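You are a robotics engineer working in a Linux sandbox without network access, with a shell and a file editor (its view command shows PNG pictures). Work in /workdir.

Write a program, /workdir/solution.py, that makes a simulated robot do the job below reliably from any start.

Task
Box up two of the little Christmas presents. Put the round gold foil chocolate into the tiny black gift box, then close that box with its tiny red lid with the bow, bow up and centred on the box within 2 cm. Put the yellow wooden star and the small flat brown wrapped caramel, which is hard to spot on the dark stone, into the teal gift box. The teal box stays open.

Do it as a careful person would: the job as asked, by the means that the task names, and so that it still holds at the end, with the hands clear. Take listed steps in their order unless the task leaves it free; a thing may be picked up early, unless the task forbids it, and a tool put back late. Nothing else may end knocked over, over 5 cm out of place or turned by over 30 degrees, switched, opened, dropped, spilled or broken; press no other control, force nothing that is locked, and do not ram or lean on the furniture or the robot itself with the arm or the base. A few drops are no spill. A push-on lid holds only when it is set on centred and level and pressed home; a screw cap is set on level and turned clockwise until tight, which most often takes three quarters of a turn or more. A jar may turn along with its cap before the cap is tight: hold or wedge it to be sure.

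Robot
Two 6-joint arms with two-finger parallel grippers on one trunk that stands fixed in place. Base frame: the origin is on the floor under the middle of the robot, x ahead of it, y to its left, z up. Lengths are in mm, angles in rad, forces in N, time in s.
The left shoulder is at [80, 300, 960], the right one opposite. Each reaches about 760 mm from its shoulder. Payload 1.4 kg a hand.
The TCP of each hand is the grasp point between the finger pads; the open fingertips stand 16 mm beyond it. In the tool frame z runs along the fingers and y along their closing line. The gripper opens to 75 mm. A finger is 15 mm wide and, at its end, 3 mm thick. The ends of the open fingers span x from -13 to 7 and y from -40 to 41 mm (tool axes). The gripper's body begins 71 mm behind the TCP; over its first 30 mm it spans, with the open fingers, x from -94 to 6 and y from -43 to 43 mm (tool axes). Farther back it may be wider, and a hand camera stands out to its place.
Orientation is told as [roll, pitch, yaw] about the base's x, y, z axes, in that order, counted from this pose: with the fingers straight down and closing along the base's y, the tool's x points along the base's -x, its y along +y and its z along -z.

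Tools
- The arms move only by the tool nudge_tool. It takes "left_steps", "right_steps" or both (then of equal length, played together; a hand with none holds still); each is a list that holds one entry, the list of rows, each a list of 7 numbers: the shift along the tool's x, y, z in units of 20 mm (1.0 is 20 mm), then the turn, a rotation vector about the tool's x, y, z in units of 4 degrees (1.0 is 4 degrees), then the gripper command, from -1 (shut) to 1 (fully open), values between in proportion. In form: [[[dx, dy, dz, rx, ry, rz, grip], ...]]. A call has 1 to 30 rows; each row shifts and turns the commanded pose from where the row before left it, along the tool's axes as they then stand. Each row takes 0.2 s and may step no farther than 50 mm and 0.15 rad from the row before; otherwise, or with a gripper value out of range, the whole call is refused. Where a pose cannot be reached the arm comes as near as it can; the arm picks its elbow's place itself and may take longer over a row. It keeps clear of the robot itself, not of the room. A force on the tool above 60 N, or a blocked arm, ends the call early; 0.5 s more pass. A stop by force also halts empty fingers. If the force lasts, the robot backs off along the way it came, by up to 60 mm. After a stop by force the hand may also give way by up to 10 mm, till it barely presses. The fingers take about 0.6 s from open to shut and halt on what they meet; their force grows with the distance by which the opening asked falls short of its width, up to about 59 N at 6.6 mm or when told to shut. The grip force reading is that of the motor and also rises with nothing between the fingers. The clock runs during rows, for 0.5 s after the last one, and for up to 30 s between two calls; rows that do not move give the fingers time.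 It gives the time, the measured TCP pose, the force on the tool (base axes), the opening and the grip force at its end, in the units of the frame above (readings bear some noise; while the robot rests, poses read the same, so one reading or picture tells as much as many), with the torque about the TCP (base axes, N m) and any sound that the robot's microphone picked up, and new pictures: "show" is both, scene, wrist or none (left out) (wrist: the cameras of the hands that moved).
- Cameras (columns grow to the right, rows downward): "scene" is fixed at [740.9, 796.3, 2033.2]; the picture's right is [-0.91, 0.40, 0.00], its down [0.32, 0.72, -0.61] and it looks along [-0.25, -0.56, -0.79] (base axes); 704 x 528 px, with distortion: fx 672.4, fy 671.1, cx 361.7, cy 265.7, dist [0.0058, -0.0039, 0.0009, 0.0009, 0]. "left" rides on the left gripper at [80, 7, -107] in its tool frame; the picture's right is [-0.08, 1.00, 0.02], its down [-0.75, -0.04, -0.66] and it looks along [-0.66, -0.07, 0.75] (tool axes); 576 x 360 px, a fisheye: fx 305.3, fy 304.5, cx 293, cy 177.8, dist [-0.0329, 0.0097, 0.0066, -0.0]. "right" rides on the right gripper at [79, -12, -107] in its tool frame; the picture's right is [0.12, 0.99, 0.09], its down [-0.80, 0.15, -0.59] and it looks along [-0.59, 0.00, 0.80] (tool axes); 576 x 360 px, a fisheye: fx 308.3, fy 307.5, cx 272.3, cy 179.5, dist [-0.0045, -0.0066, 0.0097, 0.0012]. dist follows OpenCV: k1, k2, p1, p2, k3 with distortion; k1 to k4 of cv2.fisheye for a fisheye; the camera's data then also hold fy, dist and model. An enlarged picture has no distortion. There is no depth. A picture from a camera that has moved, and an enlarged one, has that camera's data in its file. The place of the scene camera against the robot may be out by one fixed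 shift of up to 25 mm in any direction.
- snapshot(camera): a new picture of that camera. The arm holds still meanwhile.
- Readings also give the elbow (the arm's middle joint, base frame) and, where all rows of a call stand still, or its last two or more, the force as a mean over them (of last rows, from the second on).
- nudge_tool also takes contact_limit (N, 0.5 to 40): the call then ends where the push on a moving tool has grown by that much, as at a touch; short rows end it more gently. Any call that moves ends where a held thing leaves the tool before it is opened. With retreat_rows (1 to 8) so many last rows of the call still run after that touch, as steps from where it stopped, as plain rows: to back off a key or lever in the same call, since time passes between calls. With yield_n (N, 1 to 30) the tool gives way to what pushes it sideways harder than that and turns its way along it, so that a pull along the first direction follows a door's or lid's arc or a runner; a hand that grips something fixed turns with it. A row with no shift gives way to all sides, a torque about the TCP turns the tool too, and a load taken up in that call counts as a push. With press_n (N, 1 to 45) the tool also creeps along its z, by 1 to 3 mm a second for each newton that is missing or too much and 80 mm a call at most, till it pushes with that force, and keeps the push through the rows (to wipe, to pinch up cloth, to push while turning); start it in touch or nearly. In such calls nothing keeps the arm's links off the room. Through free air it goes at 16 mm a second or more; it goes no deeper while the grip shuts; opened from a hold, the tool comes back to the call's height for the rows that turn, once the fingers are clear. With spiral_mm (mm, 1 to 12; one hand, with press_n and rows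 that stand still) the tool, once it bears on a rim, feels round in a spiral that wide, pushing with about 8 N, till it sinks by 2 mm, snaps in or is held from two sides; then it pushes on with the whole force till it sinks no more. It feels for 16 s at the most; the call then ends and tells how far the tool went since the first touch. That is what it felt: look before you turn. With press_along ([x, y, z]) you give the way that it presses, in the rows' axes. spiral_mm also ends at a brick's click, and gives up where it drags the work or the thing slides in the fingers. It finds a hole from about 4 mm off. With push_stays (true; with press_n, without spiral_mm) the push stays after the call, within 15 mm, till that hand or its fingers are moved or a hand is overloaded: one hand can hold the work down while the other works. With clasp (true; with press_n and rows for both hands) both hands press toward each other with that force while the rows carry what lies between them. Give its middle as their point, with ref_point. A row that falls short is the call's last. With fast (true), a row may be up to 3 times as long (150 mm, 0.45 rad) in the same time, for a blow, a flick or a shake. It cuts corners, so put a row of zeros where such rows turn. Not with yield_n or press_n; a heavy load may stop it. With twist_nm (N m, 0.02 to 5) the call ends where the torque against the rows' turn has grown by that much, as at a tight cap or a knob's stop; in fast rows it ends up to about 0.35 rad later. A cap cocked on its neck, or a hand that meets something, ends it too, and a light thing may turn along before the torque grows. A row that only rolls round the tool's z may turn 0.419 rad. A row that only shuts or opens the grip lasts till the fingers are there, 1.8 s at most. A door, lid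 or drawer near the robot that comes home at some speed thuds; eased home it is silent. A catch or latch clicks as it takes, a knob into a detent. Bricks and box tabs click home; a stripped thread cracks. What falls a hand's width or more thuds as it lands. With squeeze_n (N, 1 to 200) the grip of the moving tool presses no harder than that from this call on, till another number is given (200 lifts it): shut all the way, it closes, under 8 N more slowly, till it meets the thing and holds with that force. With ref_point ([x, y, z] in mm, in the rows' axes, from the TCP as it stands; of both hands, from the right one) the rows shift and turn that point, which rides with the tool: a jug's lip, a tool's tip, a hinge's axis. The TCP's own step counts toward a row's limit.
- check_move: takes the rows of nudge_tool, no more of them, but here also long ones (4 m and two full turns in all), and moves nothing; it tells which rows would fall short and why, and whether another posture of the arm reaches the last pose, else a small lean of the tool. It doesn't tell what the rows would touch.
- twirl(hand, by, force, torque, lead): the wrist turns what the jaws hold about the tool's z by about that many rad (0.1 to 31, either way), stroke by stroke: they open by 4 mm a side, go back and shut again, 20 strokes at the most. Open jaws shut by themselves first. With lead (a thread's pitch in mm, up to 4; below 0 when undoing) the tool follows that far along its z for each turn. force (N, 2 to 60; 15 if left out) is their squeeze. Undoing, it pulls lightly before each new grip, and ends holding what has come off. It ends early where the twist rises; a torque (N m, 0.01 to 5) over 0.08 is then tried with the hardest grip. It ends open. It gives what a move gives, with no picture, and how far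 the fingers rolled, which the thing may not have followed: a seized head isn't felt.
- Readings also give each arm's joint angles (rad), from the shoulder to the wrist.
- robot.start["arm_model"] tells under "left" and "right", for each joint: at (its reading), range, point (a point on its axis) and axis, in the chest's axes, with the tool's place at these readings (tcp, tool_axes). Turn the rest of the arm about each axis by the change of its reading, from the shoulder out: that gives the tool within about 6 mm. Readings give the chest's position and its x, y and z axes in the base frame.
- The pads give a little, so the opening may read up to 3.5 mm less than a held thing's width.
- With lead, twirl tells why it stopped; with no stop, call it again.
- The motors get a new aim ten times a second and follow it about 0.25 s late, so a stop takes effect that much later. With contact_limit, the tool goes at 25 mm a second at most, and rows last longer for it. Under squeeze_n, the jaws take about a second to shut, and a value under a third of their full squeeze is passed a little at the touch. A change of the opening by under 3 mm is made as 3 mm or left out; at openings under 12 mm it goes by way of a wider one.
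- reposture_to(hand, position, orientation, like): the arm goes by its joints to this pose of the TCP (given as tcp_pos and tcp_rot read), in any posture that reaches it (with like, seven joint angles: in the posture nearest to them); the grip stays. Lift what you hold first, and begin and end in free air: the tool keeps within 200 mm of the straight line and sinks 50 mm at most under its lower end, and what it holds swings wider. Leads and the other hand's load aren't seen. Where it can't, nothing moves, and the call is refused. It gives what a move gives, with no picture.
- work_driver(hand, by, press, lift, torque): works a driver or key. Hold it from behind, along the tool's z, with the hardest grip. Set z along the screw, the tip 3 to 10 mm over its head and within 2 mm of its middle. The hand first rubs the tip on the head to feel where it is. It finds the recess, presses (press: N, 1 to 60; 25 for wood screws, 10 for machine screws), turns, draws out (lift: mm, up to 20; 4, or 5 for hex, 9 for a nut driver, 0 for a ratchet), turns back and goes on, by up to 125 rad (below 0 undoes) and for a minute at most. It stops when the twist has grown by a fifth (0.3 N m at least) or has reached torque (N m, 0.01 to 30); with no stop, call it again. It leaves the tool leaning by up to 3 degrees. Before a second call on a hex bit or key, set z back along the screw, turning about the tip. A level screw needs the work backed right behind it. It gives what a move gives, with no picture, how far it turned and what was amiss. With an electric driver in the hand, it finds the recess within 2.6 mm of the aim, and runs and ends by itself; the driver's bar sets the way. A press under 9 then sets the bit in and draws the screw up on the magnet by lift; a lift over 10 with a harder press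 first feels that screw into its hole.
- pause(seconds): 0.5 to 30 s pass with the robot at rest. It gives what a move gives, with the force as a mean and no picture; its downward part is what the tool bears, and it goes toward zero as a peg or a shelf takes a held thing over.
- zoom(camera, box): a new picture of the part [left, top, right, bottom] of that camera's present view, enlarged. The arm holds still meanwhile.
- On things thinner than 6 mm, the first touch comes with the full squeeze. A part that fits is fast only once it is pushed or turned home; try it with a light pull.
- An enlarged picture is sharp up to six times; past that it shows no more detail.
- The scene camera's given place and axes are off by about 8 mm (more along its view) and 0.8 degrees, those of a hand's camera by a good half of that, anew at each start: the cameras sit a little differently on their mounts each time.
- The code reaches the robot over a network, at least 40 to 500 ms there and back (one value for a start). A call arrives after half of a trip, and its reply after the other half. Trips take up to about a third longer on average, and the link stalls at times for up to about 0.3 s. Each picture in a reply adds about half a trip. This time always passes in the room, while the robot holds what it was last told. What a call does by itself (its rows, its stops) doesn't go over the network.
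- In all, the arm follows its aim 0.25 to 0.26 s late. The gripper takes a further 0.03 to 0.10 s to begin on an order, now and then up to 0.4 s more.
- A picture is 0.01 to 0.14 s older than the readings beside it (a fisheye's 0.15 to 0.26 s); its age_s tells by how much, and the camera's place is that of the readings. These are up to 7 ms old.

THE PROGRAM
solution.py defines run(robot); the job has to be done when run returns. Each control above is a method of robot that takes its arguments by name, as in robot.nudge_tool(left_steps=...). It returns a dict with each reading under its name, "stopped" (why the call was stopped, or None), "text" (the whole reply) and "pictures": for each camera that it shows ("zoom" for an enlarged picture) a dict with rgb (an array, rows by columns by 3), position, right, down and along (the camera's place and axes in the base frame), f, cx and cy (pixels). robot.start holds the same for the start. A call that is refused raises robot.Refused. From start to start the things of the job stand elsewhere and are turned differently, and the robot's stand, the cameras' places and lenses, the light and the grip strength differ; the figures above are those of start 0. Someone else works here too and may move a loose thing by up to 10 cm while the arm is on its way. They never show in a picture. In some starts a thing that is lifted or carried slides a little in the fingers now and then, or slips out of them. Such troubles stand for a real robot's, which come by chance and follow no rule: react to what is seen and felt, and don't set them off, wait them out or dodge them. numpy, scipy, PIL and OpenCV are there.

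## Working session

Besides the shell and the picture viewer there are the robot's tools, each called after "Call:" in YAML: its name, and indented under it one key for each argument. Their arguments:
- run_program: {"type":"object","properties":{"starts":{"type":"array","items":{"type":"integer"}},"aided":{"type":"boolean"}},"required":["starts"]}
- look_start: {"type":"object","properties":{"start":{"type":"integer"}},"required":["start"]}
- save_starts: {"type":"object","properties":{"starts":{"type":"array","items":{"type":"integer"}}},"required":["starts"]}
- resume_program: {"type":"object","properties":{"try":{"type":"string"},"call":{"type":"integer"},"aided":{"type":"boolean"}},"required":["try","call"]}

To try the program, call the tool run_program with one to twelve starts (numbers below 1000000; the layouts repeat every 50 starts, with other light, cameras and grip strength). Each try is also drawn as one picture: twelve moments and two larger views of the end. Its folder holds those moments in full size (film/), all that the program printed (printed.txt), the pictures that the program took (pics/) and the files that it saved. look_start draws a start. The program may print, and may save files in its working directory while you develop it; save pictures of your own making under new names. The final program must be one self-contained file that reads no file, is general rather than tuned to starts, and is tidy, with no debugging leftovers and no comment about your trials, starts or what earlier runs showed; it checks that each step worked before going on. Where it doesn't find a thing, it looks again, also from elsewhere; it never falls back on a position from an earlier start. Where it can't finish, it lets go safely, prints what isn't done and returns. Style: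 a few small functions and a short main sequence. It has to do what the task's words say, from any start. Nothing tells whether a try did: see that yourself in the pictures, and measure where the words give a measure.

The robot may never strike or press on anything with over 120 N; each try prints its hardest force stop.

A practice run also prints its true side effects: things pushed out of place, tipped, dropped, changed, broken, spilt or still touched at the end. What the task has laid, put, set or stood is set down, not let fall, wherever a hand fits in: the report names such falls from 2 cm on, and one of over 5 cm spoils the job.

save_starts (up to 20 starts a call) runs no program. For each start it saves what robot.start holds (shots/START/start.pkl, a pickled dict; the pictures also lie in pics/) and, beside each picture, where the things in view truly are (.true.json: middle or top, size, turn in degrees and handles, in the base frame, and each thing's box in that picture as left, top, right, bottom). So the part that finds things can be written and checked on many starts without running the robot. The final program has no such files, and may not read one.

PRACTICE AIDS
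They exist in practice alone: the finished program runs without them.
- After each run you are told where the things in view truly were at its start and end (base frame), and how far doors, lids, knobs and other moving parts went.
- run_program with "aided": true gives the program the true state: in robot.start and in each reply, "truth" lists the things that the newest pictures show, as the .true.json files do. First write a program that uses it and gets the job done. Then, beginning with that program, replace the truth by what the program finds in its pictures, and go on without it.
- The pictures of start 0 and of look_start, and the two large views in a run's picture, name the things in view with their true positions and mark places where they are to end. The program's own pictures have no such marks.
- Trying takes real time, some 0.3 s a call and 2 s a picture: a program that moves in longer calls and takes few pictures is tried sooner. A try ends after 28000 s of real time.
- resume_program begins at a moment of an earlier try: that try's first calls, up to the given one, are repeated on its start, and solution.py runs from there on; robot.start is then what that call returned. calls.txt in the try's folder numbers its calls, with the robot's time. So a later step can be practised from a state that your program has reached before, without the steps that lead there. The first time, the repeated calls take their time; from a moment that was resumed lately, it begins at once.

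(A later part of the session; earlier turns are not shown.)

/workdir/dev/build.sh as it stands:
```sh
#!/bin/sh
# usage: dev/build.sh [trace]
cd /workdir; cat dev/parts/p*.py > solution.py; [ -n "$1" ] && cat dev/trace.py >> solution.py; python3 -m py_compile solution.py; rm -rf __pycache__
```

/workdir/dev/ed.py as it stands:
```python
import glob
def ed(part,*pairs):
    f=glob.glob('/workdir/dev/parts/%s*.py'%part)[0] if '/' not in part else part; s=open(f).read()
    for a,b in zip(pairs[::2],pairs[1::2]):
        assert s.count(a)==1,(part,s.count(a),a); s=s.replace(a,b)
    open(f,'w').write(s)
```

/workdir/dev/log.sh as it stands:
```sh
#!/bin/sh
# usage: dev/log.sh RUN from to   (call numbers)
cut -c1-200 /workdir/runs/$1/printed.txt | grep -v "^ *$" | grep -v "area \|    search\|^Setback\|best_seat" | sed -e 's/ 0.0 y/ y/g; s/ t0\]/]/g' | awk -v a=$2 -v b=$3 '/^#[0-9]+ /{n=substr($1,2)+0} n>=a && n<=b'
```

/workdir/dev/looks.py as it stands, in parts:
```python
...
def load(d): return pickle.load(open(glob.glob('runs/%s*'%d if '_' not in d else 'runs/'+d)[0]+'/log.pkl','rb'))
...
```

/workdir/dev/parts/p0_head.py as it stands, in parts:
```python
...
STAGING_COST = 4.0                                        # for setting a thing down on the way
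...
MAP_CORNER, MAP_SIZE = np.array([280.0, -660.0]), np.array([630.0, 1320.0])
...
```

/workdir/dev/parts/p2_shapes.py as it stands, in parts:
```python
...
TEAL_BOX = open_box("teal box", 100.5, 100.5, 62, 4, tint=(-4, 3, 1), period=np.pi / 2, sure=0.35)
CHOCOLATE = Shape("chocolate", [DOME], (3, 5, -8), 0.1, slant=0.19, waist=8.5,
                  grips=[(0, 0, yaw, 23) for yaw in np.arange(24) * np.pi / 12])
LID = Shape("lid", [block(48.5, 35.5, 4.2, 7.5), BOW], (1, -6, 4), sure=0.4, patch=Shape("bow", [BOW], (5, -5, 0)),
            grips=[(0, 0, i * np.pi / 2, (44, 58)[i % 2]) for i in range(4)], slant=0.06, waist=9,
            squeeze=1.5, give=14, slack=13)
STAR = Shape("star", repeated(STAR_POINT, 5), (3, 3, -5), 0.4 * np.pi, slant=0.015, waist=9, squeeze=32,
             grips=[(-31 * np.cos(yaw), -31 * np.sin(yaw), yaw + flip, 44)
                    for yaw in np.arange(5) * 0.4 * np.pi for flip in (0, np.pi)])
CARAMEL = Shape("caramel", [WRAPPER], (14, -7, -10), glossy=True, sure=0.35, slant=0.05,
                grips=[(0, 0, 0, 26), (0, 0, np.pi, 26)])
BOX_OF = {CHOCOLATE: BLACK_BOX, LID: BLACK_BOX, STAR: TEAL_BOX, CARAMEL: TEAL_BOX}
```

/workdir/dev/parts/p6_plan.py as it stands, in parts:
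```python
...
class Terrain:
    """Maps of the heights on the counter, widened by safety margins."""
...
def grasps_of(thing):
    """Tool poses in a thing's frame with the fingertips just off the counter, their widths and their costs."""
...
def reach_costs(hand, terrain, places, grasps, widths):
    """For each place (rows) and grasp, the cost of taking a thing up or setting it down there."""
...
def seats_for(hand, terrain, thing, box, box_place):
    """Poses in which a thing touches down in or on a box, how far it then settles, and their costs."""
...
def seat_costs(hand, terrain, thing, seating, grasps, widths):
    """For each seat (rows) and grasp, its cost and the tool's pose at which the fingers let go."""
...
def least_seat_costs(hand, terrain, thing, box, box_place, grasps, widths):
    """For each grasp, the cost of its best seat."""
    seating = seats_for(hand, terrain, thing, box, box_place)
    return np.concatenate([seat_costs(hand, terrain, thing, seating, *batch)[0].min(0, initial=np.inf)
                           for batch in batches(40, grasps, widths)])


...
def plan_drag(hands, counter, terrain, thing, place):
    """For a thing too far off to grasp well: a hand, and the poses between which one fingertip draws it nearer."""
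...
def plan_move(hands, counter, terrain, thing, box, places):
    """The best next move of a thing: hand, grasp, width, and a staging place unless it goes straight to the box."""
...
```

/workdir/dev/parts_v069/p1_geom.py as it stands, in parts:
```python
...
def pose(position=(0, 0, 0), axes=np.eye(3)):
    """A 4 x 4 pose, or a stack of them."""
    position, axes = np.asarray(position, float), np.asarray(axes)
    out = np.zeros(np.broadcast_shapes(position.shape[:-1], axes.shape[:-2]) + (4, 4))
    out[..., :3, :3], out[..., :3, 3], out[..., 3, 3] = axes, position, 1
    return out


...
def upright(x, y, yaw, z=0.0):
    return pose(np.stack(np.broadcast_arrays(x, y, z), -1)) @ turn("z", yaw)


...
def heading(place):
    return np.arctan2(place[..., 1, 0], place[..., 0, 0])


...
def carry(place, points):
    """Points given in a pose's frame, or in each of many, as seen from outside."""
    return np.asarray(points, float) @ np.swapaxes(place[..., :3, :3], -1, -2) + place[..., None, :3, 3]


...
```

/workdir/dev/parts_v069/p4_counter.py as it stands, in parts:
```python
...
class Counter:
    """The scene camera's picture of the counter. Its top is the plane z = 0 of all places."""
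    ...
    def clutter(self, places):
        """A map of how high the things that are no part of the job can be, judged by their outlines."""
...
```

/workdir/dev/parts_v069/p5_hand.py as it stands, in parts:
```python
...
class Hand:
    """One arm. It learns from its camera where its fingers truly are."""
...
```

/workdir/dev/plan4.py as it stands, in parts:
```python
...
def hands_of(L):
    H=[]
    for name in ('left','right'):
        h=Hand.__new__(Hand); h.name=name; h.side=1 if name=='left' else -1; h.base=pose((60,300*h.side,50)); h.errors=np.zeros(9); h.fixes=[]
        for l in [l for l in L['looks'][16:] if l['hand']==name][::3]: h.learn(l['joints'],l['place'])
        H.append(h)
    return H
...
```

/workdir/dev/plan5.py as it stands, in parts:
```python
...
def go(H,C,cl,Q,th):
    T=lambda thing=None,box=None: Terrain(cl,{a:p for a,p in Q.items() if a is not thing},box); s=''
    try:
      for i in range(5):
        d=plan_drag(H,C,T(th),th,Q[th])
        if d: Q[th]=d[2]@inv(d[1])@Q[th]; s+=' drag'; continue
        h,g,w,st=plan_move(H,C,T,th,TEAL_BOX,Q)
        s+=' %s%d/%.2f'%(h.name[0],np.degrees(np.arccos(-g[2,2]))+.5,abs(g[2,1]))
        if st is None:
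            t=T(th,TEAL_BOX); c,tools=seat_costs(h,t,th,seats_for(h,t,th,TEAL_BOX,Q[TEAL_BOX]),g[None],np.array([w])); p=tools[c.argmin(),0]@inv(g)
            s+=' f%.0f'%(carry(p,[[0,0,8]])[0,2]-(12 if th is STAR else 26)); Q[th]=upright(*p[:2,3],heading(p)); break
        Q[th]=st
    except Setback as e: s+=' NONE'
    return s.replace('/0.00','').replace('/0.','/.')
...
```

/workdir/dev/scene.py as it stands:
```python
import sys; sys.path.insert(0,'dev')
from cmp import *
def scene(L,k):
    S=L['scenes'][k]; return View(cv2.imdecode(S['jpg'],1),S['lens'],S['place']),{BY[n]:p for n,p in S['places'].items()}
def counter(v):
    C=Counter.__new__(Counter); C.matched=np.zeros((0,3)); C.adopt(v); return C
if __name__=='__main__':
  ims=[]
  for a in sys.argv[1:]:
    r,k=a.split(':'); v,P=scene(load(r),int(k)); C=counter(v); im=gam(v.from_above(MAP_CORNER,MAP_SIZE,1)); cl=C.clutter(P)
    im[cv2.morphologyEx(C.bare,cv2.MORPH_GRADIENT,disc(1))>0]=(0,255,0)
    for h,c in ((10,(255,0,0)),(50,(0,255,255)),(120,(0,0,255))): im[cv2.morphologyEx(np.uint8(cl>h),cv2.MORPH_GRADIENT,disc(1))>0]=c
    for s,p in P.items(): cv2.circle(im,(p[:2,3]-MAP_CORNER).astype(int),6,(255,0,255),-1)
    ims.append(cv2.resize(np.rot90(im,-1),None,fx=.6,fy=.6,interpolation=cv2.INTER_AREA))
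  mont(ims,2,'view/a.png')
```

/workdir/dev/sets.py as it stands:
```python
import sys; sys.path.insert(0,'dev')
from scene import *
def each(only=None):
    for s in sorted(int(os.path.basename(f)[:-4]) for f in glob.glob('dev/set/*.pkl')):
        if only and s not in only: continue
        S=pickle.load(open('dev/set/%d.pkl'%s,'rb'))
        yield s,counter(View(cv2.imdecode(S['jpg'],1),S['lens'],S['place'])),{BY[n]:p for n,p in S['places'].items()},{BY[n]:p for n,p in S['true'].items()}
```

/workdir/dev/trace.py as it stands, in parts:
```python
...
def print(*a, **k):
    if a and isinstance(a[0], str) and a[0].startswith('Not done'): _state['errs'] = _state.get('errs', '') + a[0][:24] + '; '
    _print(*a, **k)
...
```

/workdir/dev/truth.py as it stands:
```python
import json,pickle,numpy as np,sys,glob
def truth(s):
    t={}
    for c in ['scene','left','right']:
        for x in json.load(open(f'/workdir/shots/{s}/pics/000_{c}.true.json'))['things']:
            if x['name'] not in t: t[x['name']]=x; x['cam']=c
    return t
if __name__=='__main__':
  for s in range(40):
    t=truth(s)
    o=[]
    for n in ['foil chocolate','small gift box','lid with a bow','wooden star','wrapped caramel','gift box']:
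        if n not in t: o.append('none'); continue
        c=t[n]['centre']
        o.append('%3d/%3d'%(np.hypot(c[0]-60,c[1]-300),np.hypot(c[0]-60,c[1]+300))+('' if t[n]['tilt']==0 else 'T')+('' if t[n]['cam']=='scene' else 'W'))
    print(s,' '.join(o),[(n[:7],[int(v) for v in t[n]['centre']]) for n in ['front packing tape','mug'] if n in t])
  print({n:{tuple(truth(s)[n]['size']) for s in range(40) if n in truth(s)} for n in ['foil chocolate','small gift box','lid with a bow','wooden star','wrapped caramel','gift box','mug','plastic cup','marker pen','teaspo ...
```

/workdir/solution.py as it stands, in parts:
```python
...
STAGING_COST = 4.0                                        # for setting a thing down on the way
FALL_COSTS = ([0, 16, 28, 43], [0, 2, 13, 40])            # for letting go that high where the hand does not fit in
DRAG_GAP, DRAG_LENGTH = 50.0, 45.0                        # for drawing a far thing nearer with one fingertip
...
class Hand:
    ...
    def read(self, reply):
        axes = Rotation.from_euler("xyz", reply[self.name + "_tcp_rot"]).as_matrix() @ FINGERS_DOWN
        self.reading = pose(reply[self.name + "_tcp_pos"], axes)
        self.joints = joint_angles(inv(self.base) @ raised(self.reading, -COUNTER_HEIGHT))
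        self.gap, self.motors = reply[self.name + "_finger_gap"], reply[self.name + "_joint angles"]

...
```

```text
truly, parts that move: top kitchen chest drawer slides from 0 (shut) to 585 (open) mm: 0 at the start, 0 to 0 on the way, 0 at the end; second kitchen chest drawer slides from 0 (shut) to 585 (open) mm: 0 at the start, 0 to 0 on the way, 0 at the end; filter tap handle turns from 0 (shut) to 90 (open) degrees: -0 at the start, -0 to -0 on the way, -0 at the end
                                                                                                                                                                                                                                                                                                                                                                                                                                                                                                                                                                                                                                                                                                                                                                                                                                                                                                                                                                                                                                                                                                                                                                                                                                                                                                                                                                                                                                                                                                                                                                                                                                                                                                                                                                                                                                                                                                                                                                                            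                                                                                                                                                                                                                                                                                                                                                                                                                                                                                                                                      #58 the chocolate is not where it was;  real 688 s cpu 121 mb 284

start 118: the program ran to its end; ended at 418 s after 310 calls; force stops 0; side effects: wrapped caramel was let fall 4 cm into its place; picture: runs/070_start118/film.png
truly, at the start (base frame, mm): foil chocolate middle [616.0, 96.0, 923.0], turned -103.0 degrees; small gift box middle [524.0, -42.0, 928.0], turned 74.0 degrees; lid with a bow middle [536.0, 260.0, 924.0], turned 177.0 degrees; wooden star middle [648.0, -329.0, 923.0], turned -24.0 degrees; gift box middle [718.0, 260.0, 946.0], turned 150.0 degrees; wrapped caramel middle [516.0, 91.0, 924.0], turned 157.0 degrees; box lid middle [632.0, -557.0, 936.0], turned -147.0 degrees; front packing tape middle [763.0, -233.0, 1000.0], turned -88.0 degrees; mug middle [784.0, 373.0, 964.0], turned -88.0 degrees; teaspoon middle [846.0, 205.0, 920.0], turned -154.0 degrees; top kitchen chest drawer middle [764.0, 65.0, 782.0], slid to 0.0 (shut 0.0, open 585.0)
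truly, at the end (base frame, mm): foil chocolate middle [523.0, -42.0, 927.0], turned -91.0 degrees; small gift box middle [524.0, -42.0, 928.0], turned 74.0 degrees; lid with a bow middle [524.0, -42.0, 949.0], turned 74.0 degrees; wooden star middle [648.0, -329.0, 923.0], turned -24.0 degrees; gift box middle [718.0, 260.0, 946.0], turned 150.0 degrees; wrapped caramel middle [719.0, 258.0, 928.0], turned 106.0 degrees
truly, parts that move: top kitchen chest drawer slides from 0 (shut) to 585 (open) mm: 0 at the start, 0 to 0 on the way, 0 at the end; second kitchen chest drawer slides from 0 (shut) to 585 (open) mm: 0 at the start, 0 to 0 on the way, 0 at the end
                                                                                                                                                                                                                                                                                                                                                                                                                                                                                                                                                                                                                                                                                                                                                                                                                                                                                                                                                                                                                                                                                                                                                                                                                                                                                                                                                                                                                                                                                                                                                                                                                                                                                                                                                                                        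                                                                                                                                                                                                                                                                                                                                                                                               Not done: the star is no;  #184 no hand can bring the star to the teal box; #195 no hand can bring the star to the teal box; #206 no hand can bring the star to the teal box; #217 no hand can bring the star to the teal box; #228 no hand can bring the star to the teal box; #239 no hand can bring the star to the teal box; #250 no hand can bring the star to the teal box;  real 727 s cpu 115 mb 323

start 136: the program ran to its end; ended at 409 s after 258 calls; force stops 0; side effects: none; picture: runs/070_start136/film.png
truly, at the start (base frame, mm): foil chocolate middle [592.0, -66.0, 913.0], turned 165.0 degrees; small gift box middle [489.0, 10.0, 918.0], turned -87.0 degrees; lid with a bow middle [461.0, 381.0, 914.0], turned -60.0 degrees; wooden star middle [490.0, -294.0, 912.0], turned -47.0 degrees; gift box middle [516.0, 255.0, 935.0], turned 31.0 degrees; wrapped caramel middle [584.0, 104.0, 914.0], turned -162.0 degrees; box lid middle [464.0, -587.0, 925.0], turned -84.0 degrees; front packing tape middle [635.0, -286.0, 989.0], turned -94.0 degrees; mug middle [694.0, 391.0, 954.0], turned -152.0 degrees; teaspoon middle [751.0, 188.0, 908.0], turned -150.0 degrees; marker pen middle [705.0, -92.0, 913.0], turned -104.0 degrees
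truly, at the end (base frame, mm): foil chocolate middle [490.0, 9.0, 917.0], turned 164.0 degrees; small gift box middle [489.0, 10.0, 918.0], turned -87.0 degrees; lid with a bow middle [489.0, 10.0, 939.0], turned -87.0 degrees; wooden star middle [504.0, 257.0, 916.0], turned 75.0 degrees; gift box middle [516.0, 255.0, 935.0], turned 31.0 degrees; wrapped caramel middle [520.0, 258.0, 934.0], turned -86.0 degrees; box lid middle [464.0, -587.0, 925.0], turned -84.0 degrees
truly, parts that move: top kitchen chest drawer slides from 0 (shut) to 585 (open) mm: 0 at the start, 0 to 0 on the way, 0 at the end; second kitchen chest drawer slides from 0 (shut) to 585 (open) mm: 0 at the start, 0 to 0 on the way, 0 at the end
                                                                                                                                                                                                                                                                                                                                                                                                                                                                                                                                                                                                                                                                                                                                                                                                                                                                                                                                                                                                                                                                                                                                                                                                                                                                                                                                                                                                                                                                                                                                                                                                                                                                                                                                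                                                                                                                                                                                                                                                                                                                                                                                                                                                                                                                                                                                                                                                                                                                                                                                                                                          real 662 s cpu 105 mb 280

start 239: the program ran to its end; ended at 597 s after 412 calls; force stops 0; side effects: none; picture: runs/070_start239/film.png
truly, at the start (base frame, mm): foil chocolate middle [486.0, -204.0, 919.0], turned -91.0 degrees; small gift box middle [526.0, 286.0, 924.0], turned -26.0 degrees; lid with a bow middle [622.0, -316.0, 920.0], turned -74.0 degrees; wooden star middle [476.0, -455.0, 919.0], turned 122.0 degrees; gift box middle [644.0, 143.0, 942.0], turned 110.0 degrees; wrapped caramel middle [512.0, 55.0, 920.0], turned 166.0 degrees; mug middle [767.0, 310.0, 960.0], turned -86.0 degrees; front packing tape middle [704.0, -362.0, 996.0], turned -94.0 degrees; box lid middle [564.0, -657.0, 932.0], turned -106.0 degrees
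truly, at the end (base frame, mm): small gift box middle [526.0, 286.0, 924.0], turned -25.0 degrees; lid with a bow middle [526.0, 286.0, 947.0], turned -25.0 degrees; wooden star middle [644.0, 140.0, 923.0], turned 145.0 degrees; gift box middle [644.0, 143.0, 942.0], turned 110.0 degrees; wrapped caramel middle [645.0, 143.0, 940.0], turned 86.0 degrees; box lid middle [564.0, -657.0, 932.0], turned -106.0 degrees
truly, parts that move: top kitchen chest drawer slides from 0 (shut) to 585 (open) mm: 0 at the start, 0 to 0 on the way, 0 at the end; second kitchen chest drawer slides from 0 (shut) to 585 (open) mm: 0 at the start, 0 to 0 on the way, 0 at the end
                                                                                                                                                                                                                                                                                                                                                                                                                                                                                                                                                                                                                                                                                                                                                                                                                                                                                                                                                                                                                                                                                                                                                                                                                                                                                                                                                                                                                                                                                                                                                                                                                                                                                                                                                                                             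                                                                                                                                                                                                                                                                                                                                                                                                                                                                                                                                                                                                                                                                                                                                 #89 the fingers do not feel the chocolate;  real 895 s cpu 122 mb 310

start 272: the program ran to its end; ended at 522 s after 284 calls; force stops 0; side effects: wooden star was let fall 4 cm into its place; picture: runs/070_start272/film.png
truly, at the start (base frame, mm): foil chocolate middle [562.0, -88.0, 911.0], turned -82.0 degrees; small gift box middle [506.0, -119.0, 915.0], turned 87.0 degrees; lid with a bow middle [590.0, -250.0, 912.0], turned 21.0 degrees; wooden star middle [696.0, 254.0, 910.0], turned -8.0 degrees; gift box middle [759.0, 118.0, 933.0], turned 90.0 degrees; wrapped caramel middle [603.0, 59.0, 911.0], turned 120.0 degrees; box lid middle [553.0, -626.0, 923.0], turned -61.0 degrees; front packing tape middle [748.0, -252.0, 987.0], turned -97.0 degrees
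truly, at the end (base frame, mm): foil chocolate middle [507.0, -118.0, 915.0], turned -109.0 degrees; small gift box middle [506.0, -119.0, 915.0], turned 87.0 degrees; lid with a bow middle [506.0, -121.0, 936.0], turned 87.0 degrees; wooden star middle [758.0, 118.0, 914.0], turned -67.0 degrees; gift box middle [759.0, 118.0, 933.0], turned 90.0 degrees; wrapped caramel middle [758.0, 125.0, 931.0], turned 73.0 degrees; box lid middle [553.0, -626.0, 923.0], turned -61.0 degrees
truly, parts that move: top kitchen chest drawer slides from 0 (shut) to 585 (open) mm: 0 at the start, 0 to 0 on the way, 0 at the end; second kitchen chest drawer slides from 0 (shut) to 585 (open) mm: 0 at the start, 0 to 0 on the way, 0 at the end
                                                                                                                                                                                                                                                                                                                                                                                                                                                                                                                                                                                                                                                                                                                                                                                                                                                                                                                                                                                                                                                                                                                                                                                                                                                                                                                                                                                                                                                                                                                                                                                                                                                                                                                          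                                                                                                                                                                                                                                                                                                                                                                                                                                                                                                                                                                                                                                                                                                                                                                                                                                                 real 748 s cpu 70 mb 286

start 280: the program ran to its end; ended at 387 s after 253 calls; force stops 0; side effects: none; picture: runs/070_start280/film.png
truly, at the start (base frame, mm): foil chocolate middle [705.0, -12.0, 914.0], turned -68.0 degrees; small gift box middle [642.0, -321.0, 918.0], turned -41.0 degrees; lid with a bow middle [525.0, -286.0, 915.0], turned -116.0 degrees; wooden star middle [546.0, 302.0, 913.0], turned 16.0 degrees; gift box middle [719.0, 89.0, 936.0], turned -28.0 degrees; wrapped caramel middle [564.0, 142.0, 914.0], turned -82.0 degrees; front packing tape middle [777.0, -356.0, 990.0], turned -90.0 degrees; mug middle [807.0, 292.0, 954.0], turned -131.0 degrees
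truly, at the end (base frame, mm): foil chocolate middle [642.0, -322.0, 918.0], turned -41.0 degrees; small gift box middle [642.0, -321.0, 918.0], turned -41.0 degrees; lid with a bow middle [643.0, -322.0, 939.0], turned 139.0 degrees; wooden star middle [721.0, 94.0, 917.0], turned 13.0 degrees; gift box middle [721.0, 88.0, 936.0], turned -27.0 degrees; wrapped caramel middle [715.0, 79.0, 934.0], turned -107.0 degrees
truly, parts that move: top kitchen chest drawer slides from 0 (shut) to 585 (open) mm: 0 at the start, 0 to 0 on the way, 0 at the end; second kitchen chest drawer slides from 0 (shut) to 585 (open) mm: 0 at the start, 0 to 0 on the way, 0 at the end
                                                                                                                                                                                                                                                                                                                                                                                                                                                                                                                                                                                                                                                                                                                                                                                                                                                                                                                                                                                                                                                                                                                                                                                                                                                                                                                                                                                                                                                                                                                                                                                                                                                                                                                                                                                       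                                                                                                                                                                                                                                                                                                                                                                                                                                                                                                                                                                                                                                                                                                                                                                                    real 584 s cpu 64 mb 281

start 281: the program ran to its end; ended at 600 s after 381 calls; force stops 0; side effects: none; picture: runs/070_start281/film.png
truly, at the start (base frame, mm): foil chocolate middle [578.0, -151.0, 921.0], turned -42.0 degrees; small gift box middle [545.0, 237.0, 925.0], turned -103.0 degrees; lid with a bow middle [662.0, -354.0, 922.0], turned 67.0 degrees; wooden star middle [544.0, -368.0, 920.0], turned -113.0 degrees; gift box middle [707.0, 93.0, 943.0], turned 74.0 degrees; wrapped caramel middle [538.0, 61.0, 921.0], turned -33.0 degrees; front packing tape middle [724.0, -380.0, 997.0], turned -94.0 degrees; mug middle [766.0, 280.0, 961.0], turned -151.0 degrees; marker pen middle [795.0, -186.0, 921.0], turned -104.0 degrees; top kitchen chest drawer middle [755.0, -84.0, 780.0], slid to 0.0 (shut 0.0, open 585.0)
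truly, at the end (base frame, mm): foil chocolate middle [544.0, 238.0, 925.0], turned -12.0 degrees; small gift box middle [545.0, 237.0, 925.0], turned -103.0 degrees; lid with a bow middle [544.0, 237.0, 946.0], turned 77.0 degrees; wooden star middle [709.0, 95.0, 924.0], turned -74.0 degrees; gift box middle [707.0, 93.0, 943.0], turned 74.0 degrees; wrapped caramel middle [707.0, 95.0, 941.0], turned -90.0 degrees
truly, parts that move: top kitchen chest drawer slides from 0 (shut) to 585 (open) mm: 0 at the start, 0 to 0 on the way, 0 at the end; second kitchen chest drawer slides from 0 (shut) to 585 (open) mm: 0 at the start, 0 to 0 on the way, 0 at the end
                                                                                                                                                                                                                                                                                                                                                                                                                                                                                                                                                                                                                                                                                                                                                                                                                                                                                                                                                                                                                                                                                                                                                                                                                                                                                                                                                                                                                                                                                                                                                                                                                                                                                                                                                                                           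                                                                                                                                                                                                                                                                                                                                                                                                                                                                                                                                                                                                                                                                                                                                                                                real 857 s cpu 83 mb 309
```

```bash
cd /workdir; mkdir -p dev/keep; cat > dev/keep.py <<'E'
# small copies of a run's planning state (logs over 40 MB do not survive a restart)
import sys; sys.path.insert(0,'dev')
from scene import *
from plan4 import hands_of
for f in sorted(glob.glob('runs/%s*/log.pkl'%sys.argv[1])):
    r=f.split('/')[1]; L=load(r); H=hands_of(L)
    for k,S in enumerate(L['scenes']):
        if 'lid' in S['places'] and S['places']['lid'][2,3]>10: break
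    v,P=scene(L,k); C=counter(v)
    np.savez_compressed('dev/keep/%s.npz'%r,bare=C.bare,clutter=C.clutter(P),errors=[h.errors for h in H],**{s.name:p for s,p in P.items()})
E
for r in 070 069 065 063 054 051 035; do python dev/keep.py $r; done; ls dev/keep | wc -l
cat > dev/kept.py <<'E'
import sys; sys.path.insert(0,'dev')
from scene import *
def kept(r):
    D=np.load('dev/keep/%s.npz'%r); H=[]
    for name,e in zip(('left','right'),D['errors']):
        h=Hand.__new__(Hand); h.name=name; h.side=1 if name=='left' else -1; h.base=pose((60,300*h.side,50)); h.errors=e; H.append(h)
    C=Counter.__new__(Counter); C.bare=D['bare']
    return H,C,D['clutter'],{BY[n]:D[n] for n in D if n in BY}
def star_grips(n,f): STAR.grips=[(-b*np.cos(y),-b*np.sin(y),y+fl,44) for y in np.arange(5)*.4*np.pi for fl,b in ((0,n),(np.pi,f))]
if __name__=='__main__':
  for r in sys.argv[1:]:
    H,C,cl,P=kept(r); T=lambda thing=None,box=None: Terrain(cl,{a:p for a,p in P.items() if a is not thing},box)
    print(r,[np.r_[np.degrees(h.errors[:6]),h.errors[6:]] for h in H],P[TEAL_BOX][:2,3],P[STAR][:2,3])
    for back in (28,31):
        star_grips(back,31); g,w,a=grasps_of(STAR)
        take=[reach_costs(h,T(STAR),P[STAR][None],g,w)[0]+a for h in H]
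        seat=[least_seat_costs(h,T(STAR,TEAL_BOX),STAR,TEAL_BOX,P[TEAL_BOX],g,w)+a for h in H]
        print(back,'take',[(round(t.min(),1),np.isfinite(t).sum()) for t in take],'seat',[(round(t.min(),1),np.isfinite(t).sum()) for t in seat])
E
python dev/kept.py 070_start118 070_start272 | sed 's/np.float64//g; s/np.int64//g'; grep -h "plan_move.*star\|best_seat.*teal" runs/0{35,36,46}_start118/printed.txt runs/070_start{118,272}/printed.txt | cut -c1-170
```

```text
23
070_start118 [array([ -0.8,   0.1,  -2. ,  -0.4,   0.5,   2. , -17.1,  20.8, -13.8]), array([0., 0., 0., 0., 0., 0., 0., 0., 0.])] [710.2 277.1] [ 635.5 -315.9]
28 take [((inf), (0)), ((0.1), (147))] seat [((8.8), (438)), ((inf), (0))]
31 take [((inf), (0)), ((0.1), (147))] seat [((8.8), (430)), ((inf), (0))]
070_start272 [array([ 0.1,  0.9,  0.2,  0. , -0.3,  1.7,  0.4, 10.7, 14.4]), array([ 0.6, -0. , -0.5, -1.7, -1.6, -4.2, -5.5, 12. ,  5.2])] [761.7 129.1] [697.6 261. ]
28 take [((0.7), (63)), ((inf), (0))] seat [((21.6), (177)), ((inf), (0))]
31 take [((0.7), (64)), ((inf), (0))] seat [((21.6), (177)), ((inf), (0))]
    plan_move (left right) . . star teal box . -> (right [-10.5 32.3 19.8 y108 t35] 44 [545.0 -135.0 0.0 y50 t0])
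    plan_move (left right) . . star teal box . -> (left [-11.4 34.0 18.0 y103 t54] 44 None)
    best_seat . left teal box -> [-6.2 -3.2 44.1 y-15 t0]
    best_seat . left teal box -> [-6.2 -3.2 44.1 y-15 t0]
    best_seat . left teal box -> [11.5 -6.8 39.4 y-77 t29]
    best_seat . left teal box -> [11.5 -6.8 39.4 y-77 t29]
    plan_move (left right) . . star teal box . -> (right [-10.5 32.3 19.8 y108 t35] 44 [545.0 -130.0 0.0 y85 t0])
    plan_move (left right) . . star teal box . -> (left [-11.0 33.8 18.3 y108 t50] 44 [540.0 300.0 0.0 y17 t0])
    plan_move (left right) . . star teal box . -> (right [-35.7 0.0 18.0 y180 t52] 44 [615.0 95.0 0.0 y22 t0])
    best_seat . left teal box -> [2.5 -4.7 34.4 y-78 t36]
    best_seat . left teal box -> [2.5 -4.7 34.4 y-78 t36]
    plan_move (left right) . . star teal box . -> (right [-10.5 32.3 19.8 y108 t35] 44 [545.0 -135.0 0.0 y57 t0])
    plan_move (left right) . . star teal box . -> (right [-34.0 0.0 19.8 y180 t35] 44 [545.0 -135.0 0.0 y7 t0])
    plan_move (left right) . . star teal box . -> (left [-11.4 33.9 18.2 y103 t52] 44 [540.0 300.0 0.0 y58 t0])
    plan_move (left right) . . star teal box . -> (left [-7.6 -24.9 20.0 y75 t35] 44 None)
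    best_seat . left teal box -> [1.8 -3.4 22.2 y43 t29]
    best_seat . left teal box -> [1.8 -3.4 22.2 y43 t29]
    best_seat . left teal box -> [2.0 -3.8 34.7 y-77 t29]
    best_seat . left teal box -> [-0.0 0.0 32.7 y120 t0]
    best_seat . left teal box -> [-0.0 0.0 32.7 y120 t0]
    best_seat . left teal box -> [0.0 0.0 35.9 y-60 t0]
    best_seat . left teal box -> [0.0 0.0 35.9 y-60 t0]
    plan_move (left right) . . star teal box . -> (left [-37.7 0.0 19.3 y180 t41] 44 [610.0 175.0 0.0 y-35 t0])
    plan_move (left right) . . star teal box . -> (left [19.3 14.0 18.8 y-144 t46] 44 None)
    best_seat . left teal box -> [-3.1 0.8 43.4 y-48 t29]
    best_seat . left teal box -> [-3.1 0.8 43.4 y-48 t29]
    best_seat . left teal box -> [4.2 -1.1 46.1 y-15 t29]
    best_seat . left teal box -> [4.2 -1.1 46.1 y-15 t29]
```

```bash
cd /workdir && python - <<'E'
import sys; sys.path.insert(0,'dev')
from ed import ed
ed('p6','''    seat = awkward + [least_seat_costs(hand, at_box, thing, box, places[box], grasps, widths) for hand in hands]
    take, stage = reach[:, :1] + awkward, reach[:, 1:]
    onward = np.min(stage + seat[:, None], (0, 2)) + STAGING_COST
    totals = take + np.concatenate([seat[:, None] - awkward, stage + onward[:, None]], 1)
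''','''    seat = np.array([[least_seat_costs(hand, at_box, thing, box, places[box], grasps, widths)] for hand in hands])
    ways, stage = seat, reach[:, 1:]
    for _ in range(2):    # each round allows for one more stop on the way
        onward = np.min(stage + awkward + ways.min(1, keepdims=True), (0, 2)) + STAGING_COST
        ways = np.concatenate([seat, stage + onward[:, None]], 1)
    totals = reach[:, :1] + awkward + ways
''')
E
dev/build.sh t
cat > dev/plan6.py <<'E'
import sys; sys.path.insert(0,'dev')
from kept import *
def go(H,C,cl,Q,th):
    T=lambda thing=None,box=None: Terrain(cl,{a:p for a,p in Q.items() if a is not thing},box); s=''; box=BOX_OF[th]
    try:
      for i in range(6):
        d=plan_drag(H,C,T(th),th,Q[th])
        if d: Q[th]=d[2]@inv(d[1])@Q[th]; s+=' drag'; continue
        h,g,w,st=plan_move(H,C,T,th,box,Q)
        s+=' %s%d/%.2f'%(h.name[0],np.degrees(np.arccos(-g[2,2]))+.5,abs(g[2,1]))
        if st is None:
            t=T(th,box); c,tools=seat_costs(h,t,th,seats_for(h,t,th,box,Q[box]),g[None],np.array([w])); p=tools[c.argmin(),0]@inv(g)
            s+=' f%.0f'%(carry(p,[[0,0,8]])[0,2]-{STAR:12,CARAMEL:26,LID:35,CHOCOLATE:10}[th]); Q[th]=upright(*p[:2,3],heading(p),27*(th is LID)); break
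        Q[th]=st; s+='@%.0f,%.0f'%tuple(st[:2,3])*VERB
      else: s+=' LOOP'
    except Setback as e: s+=' NONE'
    return s.replace('/0.00','').replace('/0.','/.')
VERB=1
if __name__=='__main__':
  for r in sys.argv[1:]:
    for back in (28,31):
        H,C,cl,P=kept(r); star_grips(back,31); print(r,back,go(H,C,cl,P,STAR),'|',go(H,C,cl,P,CARAMEL))
E
python dev/plan6.py 070_start118 070_start272; dev/log.sh 070_start272 185 225 | cut -c1-130; python dev/scene.py 070_start118:2 070_start272:2
```

```text
070_start118 28  r28@540,-135 l50@540,300 l35 f18 |  l54 f16
070_start118 31  r28@540,-135 l50@540,300 l35 f18 |  l54 f16
070_start272 28  l41@610,175 l46 f39 |  l41 f26
070_start272 31  l41@610,175 l46 f39 |  l41 f26
#193 pick . left star [19.3 14.0 18.8 y-144 t46] 44
      look43 [633.1 173.2 80.4 y-178 t52] reg 58 [-0.  -0.6 -0.1]
    confirm star () wrist 0.79
      look44 [637.0 172.2 53.4 y-178 t49] reg 53 [ 0.1 -0.1 -0.1]
      look45 [639.2 172.0 49.2 y-179 t49] reg 51 [0.3 0.6 0. ]
      look46 [638.1 172.2 41.9 y-179 t48] reg 45 [-0.2 -0.  -0.1]
      look47 [633.6 173.3 31.6 y-179 t47] reg 38 [ 0.3 -0.3 -0.2]
      look48 [636.2 173.2 37.2 y-179 t48] reg 38 [-0.  -0.   0.4]
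    confirm star () wrist 0.83
#206 touch_down . left [634.8 172.9 18.8 y-179 t46]
      look49 [635.2 173.0 18.7 y-179 t46] reg 37 [ 0.1  0.3 -0.4]
    grip 0.0 -> gap 43.8 force 27.4 [636.0 173.4 17.5 y-179 t46]
      look50 [634.9 172.0 44.3 y-179 t48] reg 43 [-0.3  0.2 -0.7]
#214 seat . left teal box
      look51 [762.4 129.8 148.5 y-172 t80] reg NONE
    confirm teal box 0.725 wrist 0.22
      look52 [769.6 128.5 135.7 y-174 t80] reg NONE
      look53 [768.4 129.8 118.0 y-177 t78] reg NONE
    confirm teal box 0.718 wrist 0.14
#222 touch_down . left [770.9 128.9 71.3 y179 t75]
```

View /workdir/view/a.png

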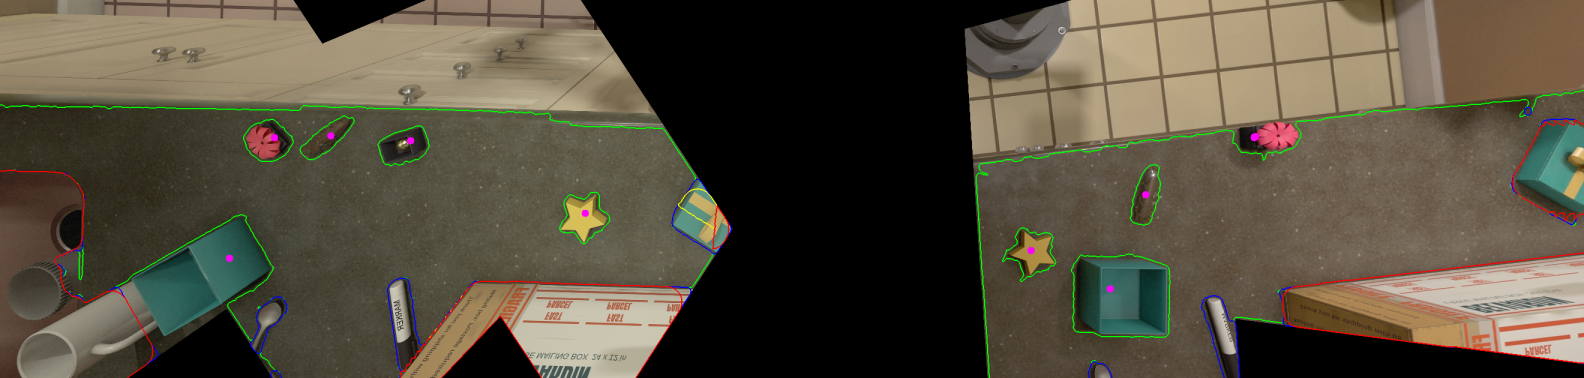

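```bash
cd /workdir && cat > dev/plan7.py <<'E'
import sys; sys.path.insert(0,'dev')
import plan6
from plan6 import *
from sets import each
from truth import truth
from multiprocessing import Pool
plan6.VERB=0
def one(a):
    n,seed=a; rng=np.random.default_rng(1000*seed+n); (_,C,P,Tr),=each([n]); H=kept('070_start118')[0]; P={**Tr,**P}; cl=C.clutter(P)
    B=truth(n%50); off=np.median([P[s][:2,3]-B[k]['centre'][:2] for k,s in NAMES.items()],0)
    for h in H: h.errors=np.r_[rng.normal(0,np.radians([1,1.2,1.5,2.5,2.5,2.5])),off+rng.normal(0,5,2),rng.normal(0,8)]
    cv2.setNumThreads(1); Q=dict(P); out=[]
    for th in BOX_OF:
        out.append(go(H,C,cl,Q,th))
        C.bare=C.bare|(cv2.circle(0*C.bare,np.int32(P[th][:2,3]-MAP_CORNER),int(th.radius+22),1,-1)&(np.arange(MAP_SIZE[0])+MAP_CORNER[0]>P[th][0,3]-15))
    return '%d.%d:'%a+' |'.join(out)
if __name__=='__main__':
    N=sorted(int(os.path.basename(f)[:-4]) for f in glob.glob('dev/set/*.pkl'))
    for s in Pool(2).imap(one,[(n,int(k)) for k in sys.argv[1:] for n in N]): print(s,flush=True)
E
OMP_NUM_THREADS=1 python dev/plan7.py 1 2 > dev/plan7.txt 2>&1; grep -c "" dev/plan7.txt; grep "NONE\|LOOP\|f[345][0-9]\|Error" dev/plan7.txt
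```

```text
Still running in the background as job /tmp/bash_jobs.1000/b0254c02ab2a (pid 2890).
```

```bash
cd /workdir && cat /tmp/bash_jobs.1000/b0254c02ab2a/stdout; echo; grep "drag\|f2[3-9]\|/\.[3-9]" dev/plan7.txt
```

```text
90
22.1: r28 f11 | r41 f0 | l46 l46 f39 | l41 f25
72.1: r28 f11 | r41 f0 | l46 l35/.09 f41 | l41 f26
22.2: r28 f11 | r35 f-0 | NONE | l46 l41 f25
72.2: r28 f11 | r35 f-0 | l46 l41/.09 f41 | l41/.05 f27

22.1: r28 f11 | r41 f0 | l46 l46 f39 | l41 f25
30.1: drag r52 f16 | r46 f0 | l20 f21 | l35 f21
51.1: r50 f14 | r41 r41 f0 | l35 f25 | l28 f17
69.1: r35 f14 | l28 r35 f0 | drag r50 l35 f19 | r35 l54 f17
72.1: r28 f11 | r41 f0 | l46 l35/.09 f41 | l41 f26
80.1: drag r55/.19 f14 | r46 f-0 | l20 f22 | l35 f20
1.2: r50 f14 | r46 r41 f0 | l28 l35 f24 | l28 f18
22.2: r28 f11 | r35 f-0 | NONE | l46 l41 f25
30.2: drag r52 f16 | r46 f0 | l20 f21 | l28/.05 f15
31.2: l55/.19 f12 | r41 l41 f0 | r20 l52 f24 | l41/.05 l28 f13
72.2: r28 f11 | r35 f-0 | l46 l41/.09 f41 | l41/.05 f27
80.2: drag r55/.19 f14 | r46 f-0 | l20 f21 | l35 f20
```

```bash
cd /workdir && sed -i 's/FALL_COSTS = (\[0, 16, 28, 43\], \[0, 2, 13, 40\])/FALL_COSTS = ([0, 16, 28, 47], [0, 2, 13, 47])/' dev/parts/p0* && dev/build.sh && grep -n FALL_COSTS solution.py | head -1
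awk 'length>120{print FILENAME": "FNR" too long"}' solution.py; python -m pyflakes solution.py 2>&1 | head; python - <<'E'
import ast,re,collections
src=open('solution.py').read(); t=ast.parse(src)
names=[n.name for n in ast.walk(t) if isinstance(n,(ast.FunctionDef,ast.ClassDef))]+[x.id for n in t.body if isinstance(n,ast.Assign) for g in n.targets for x in ast.walk(g) if isinstance(x,ast.Name)]
print('unused',[n for n in names if len(re.findall(r'\b%s\b'%n,src))<2])
for f in ast.walk(t):
    if isinstance(f,ast.FunctionDef):
        loads={x.id for x in ast.walk(f) if isinstance(x,ast.Name) and isinstance(x.ctx,ast.Load)}
        st={x.id for x in ast.walk(f) if isinstance(x,ast.Name) and isinstance(x.ctx,ast.Store)}|{a.arg for a in f.args.args}
        if st-loads-{'_','self'}: print(f.name,st-loads-{'_','self'})
print('longest',sorted([(f.end_lineno-f.lineno+1,f.name) for f in ast.walk(t) if isinstance(f,ast.FunctionDef)])[-4:], len(src.splitlines()))
print(re.findall(r'open\(|truth|pickle|aided',src))
E
dev/build.sh t; OMP_NUM_THREADS=1 python -c "
import sys; sys.path.insert(0,'dev')
from plan7 import *
print(one((22,2)))"
```

```text
33:FALL_COSTS = ([0, 16, 28, 47], [0, 2, 13, 47])            # for letting go that high where the hand does not fit in
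python3.13: No module named pyflakes
unused []
longest [(19, 'calibrate'), (21, 'look'), (25, 'find'), (28, 'pick')] 1382
[]
22.2: r28 f11 | r35 f-0 | l46 l41 f43 | l46 l41 f25
```

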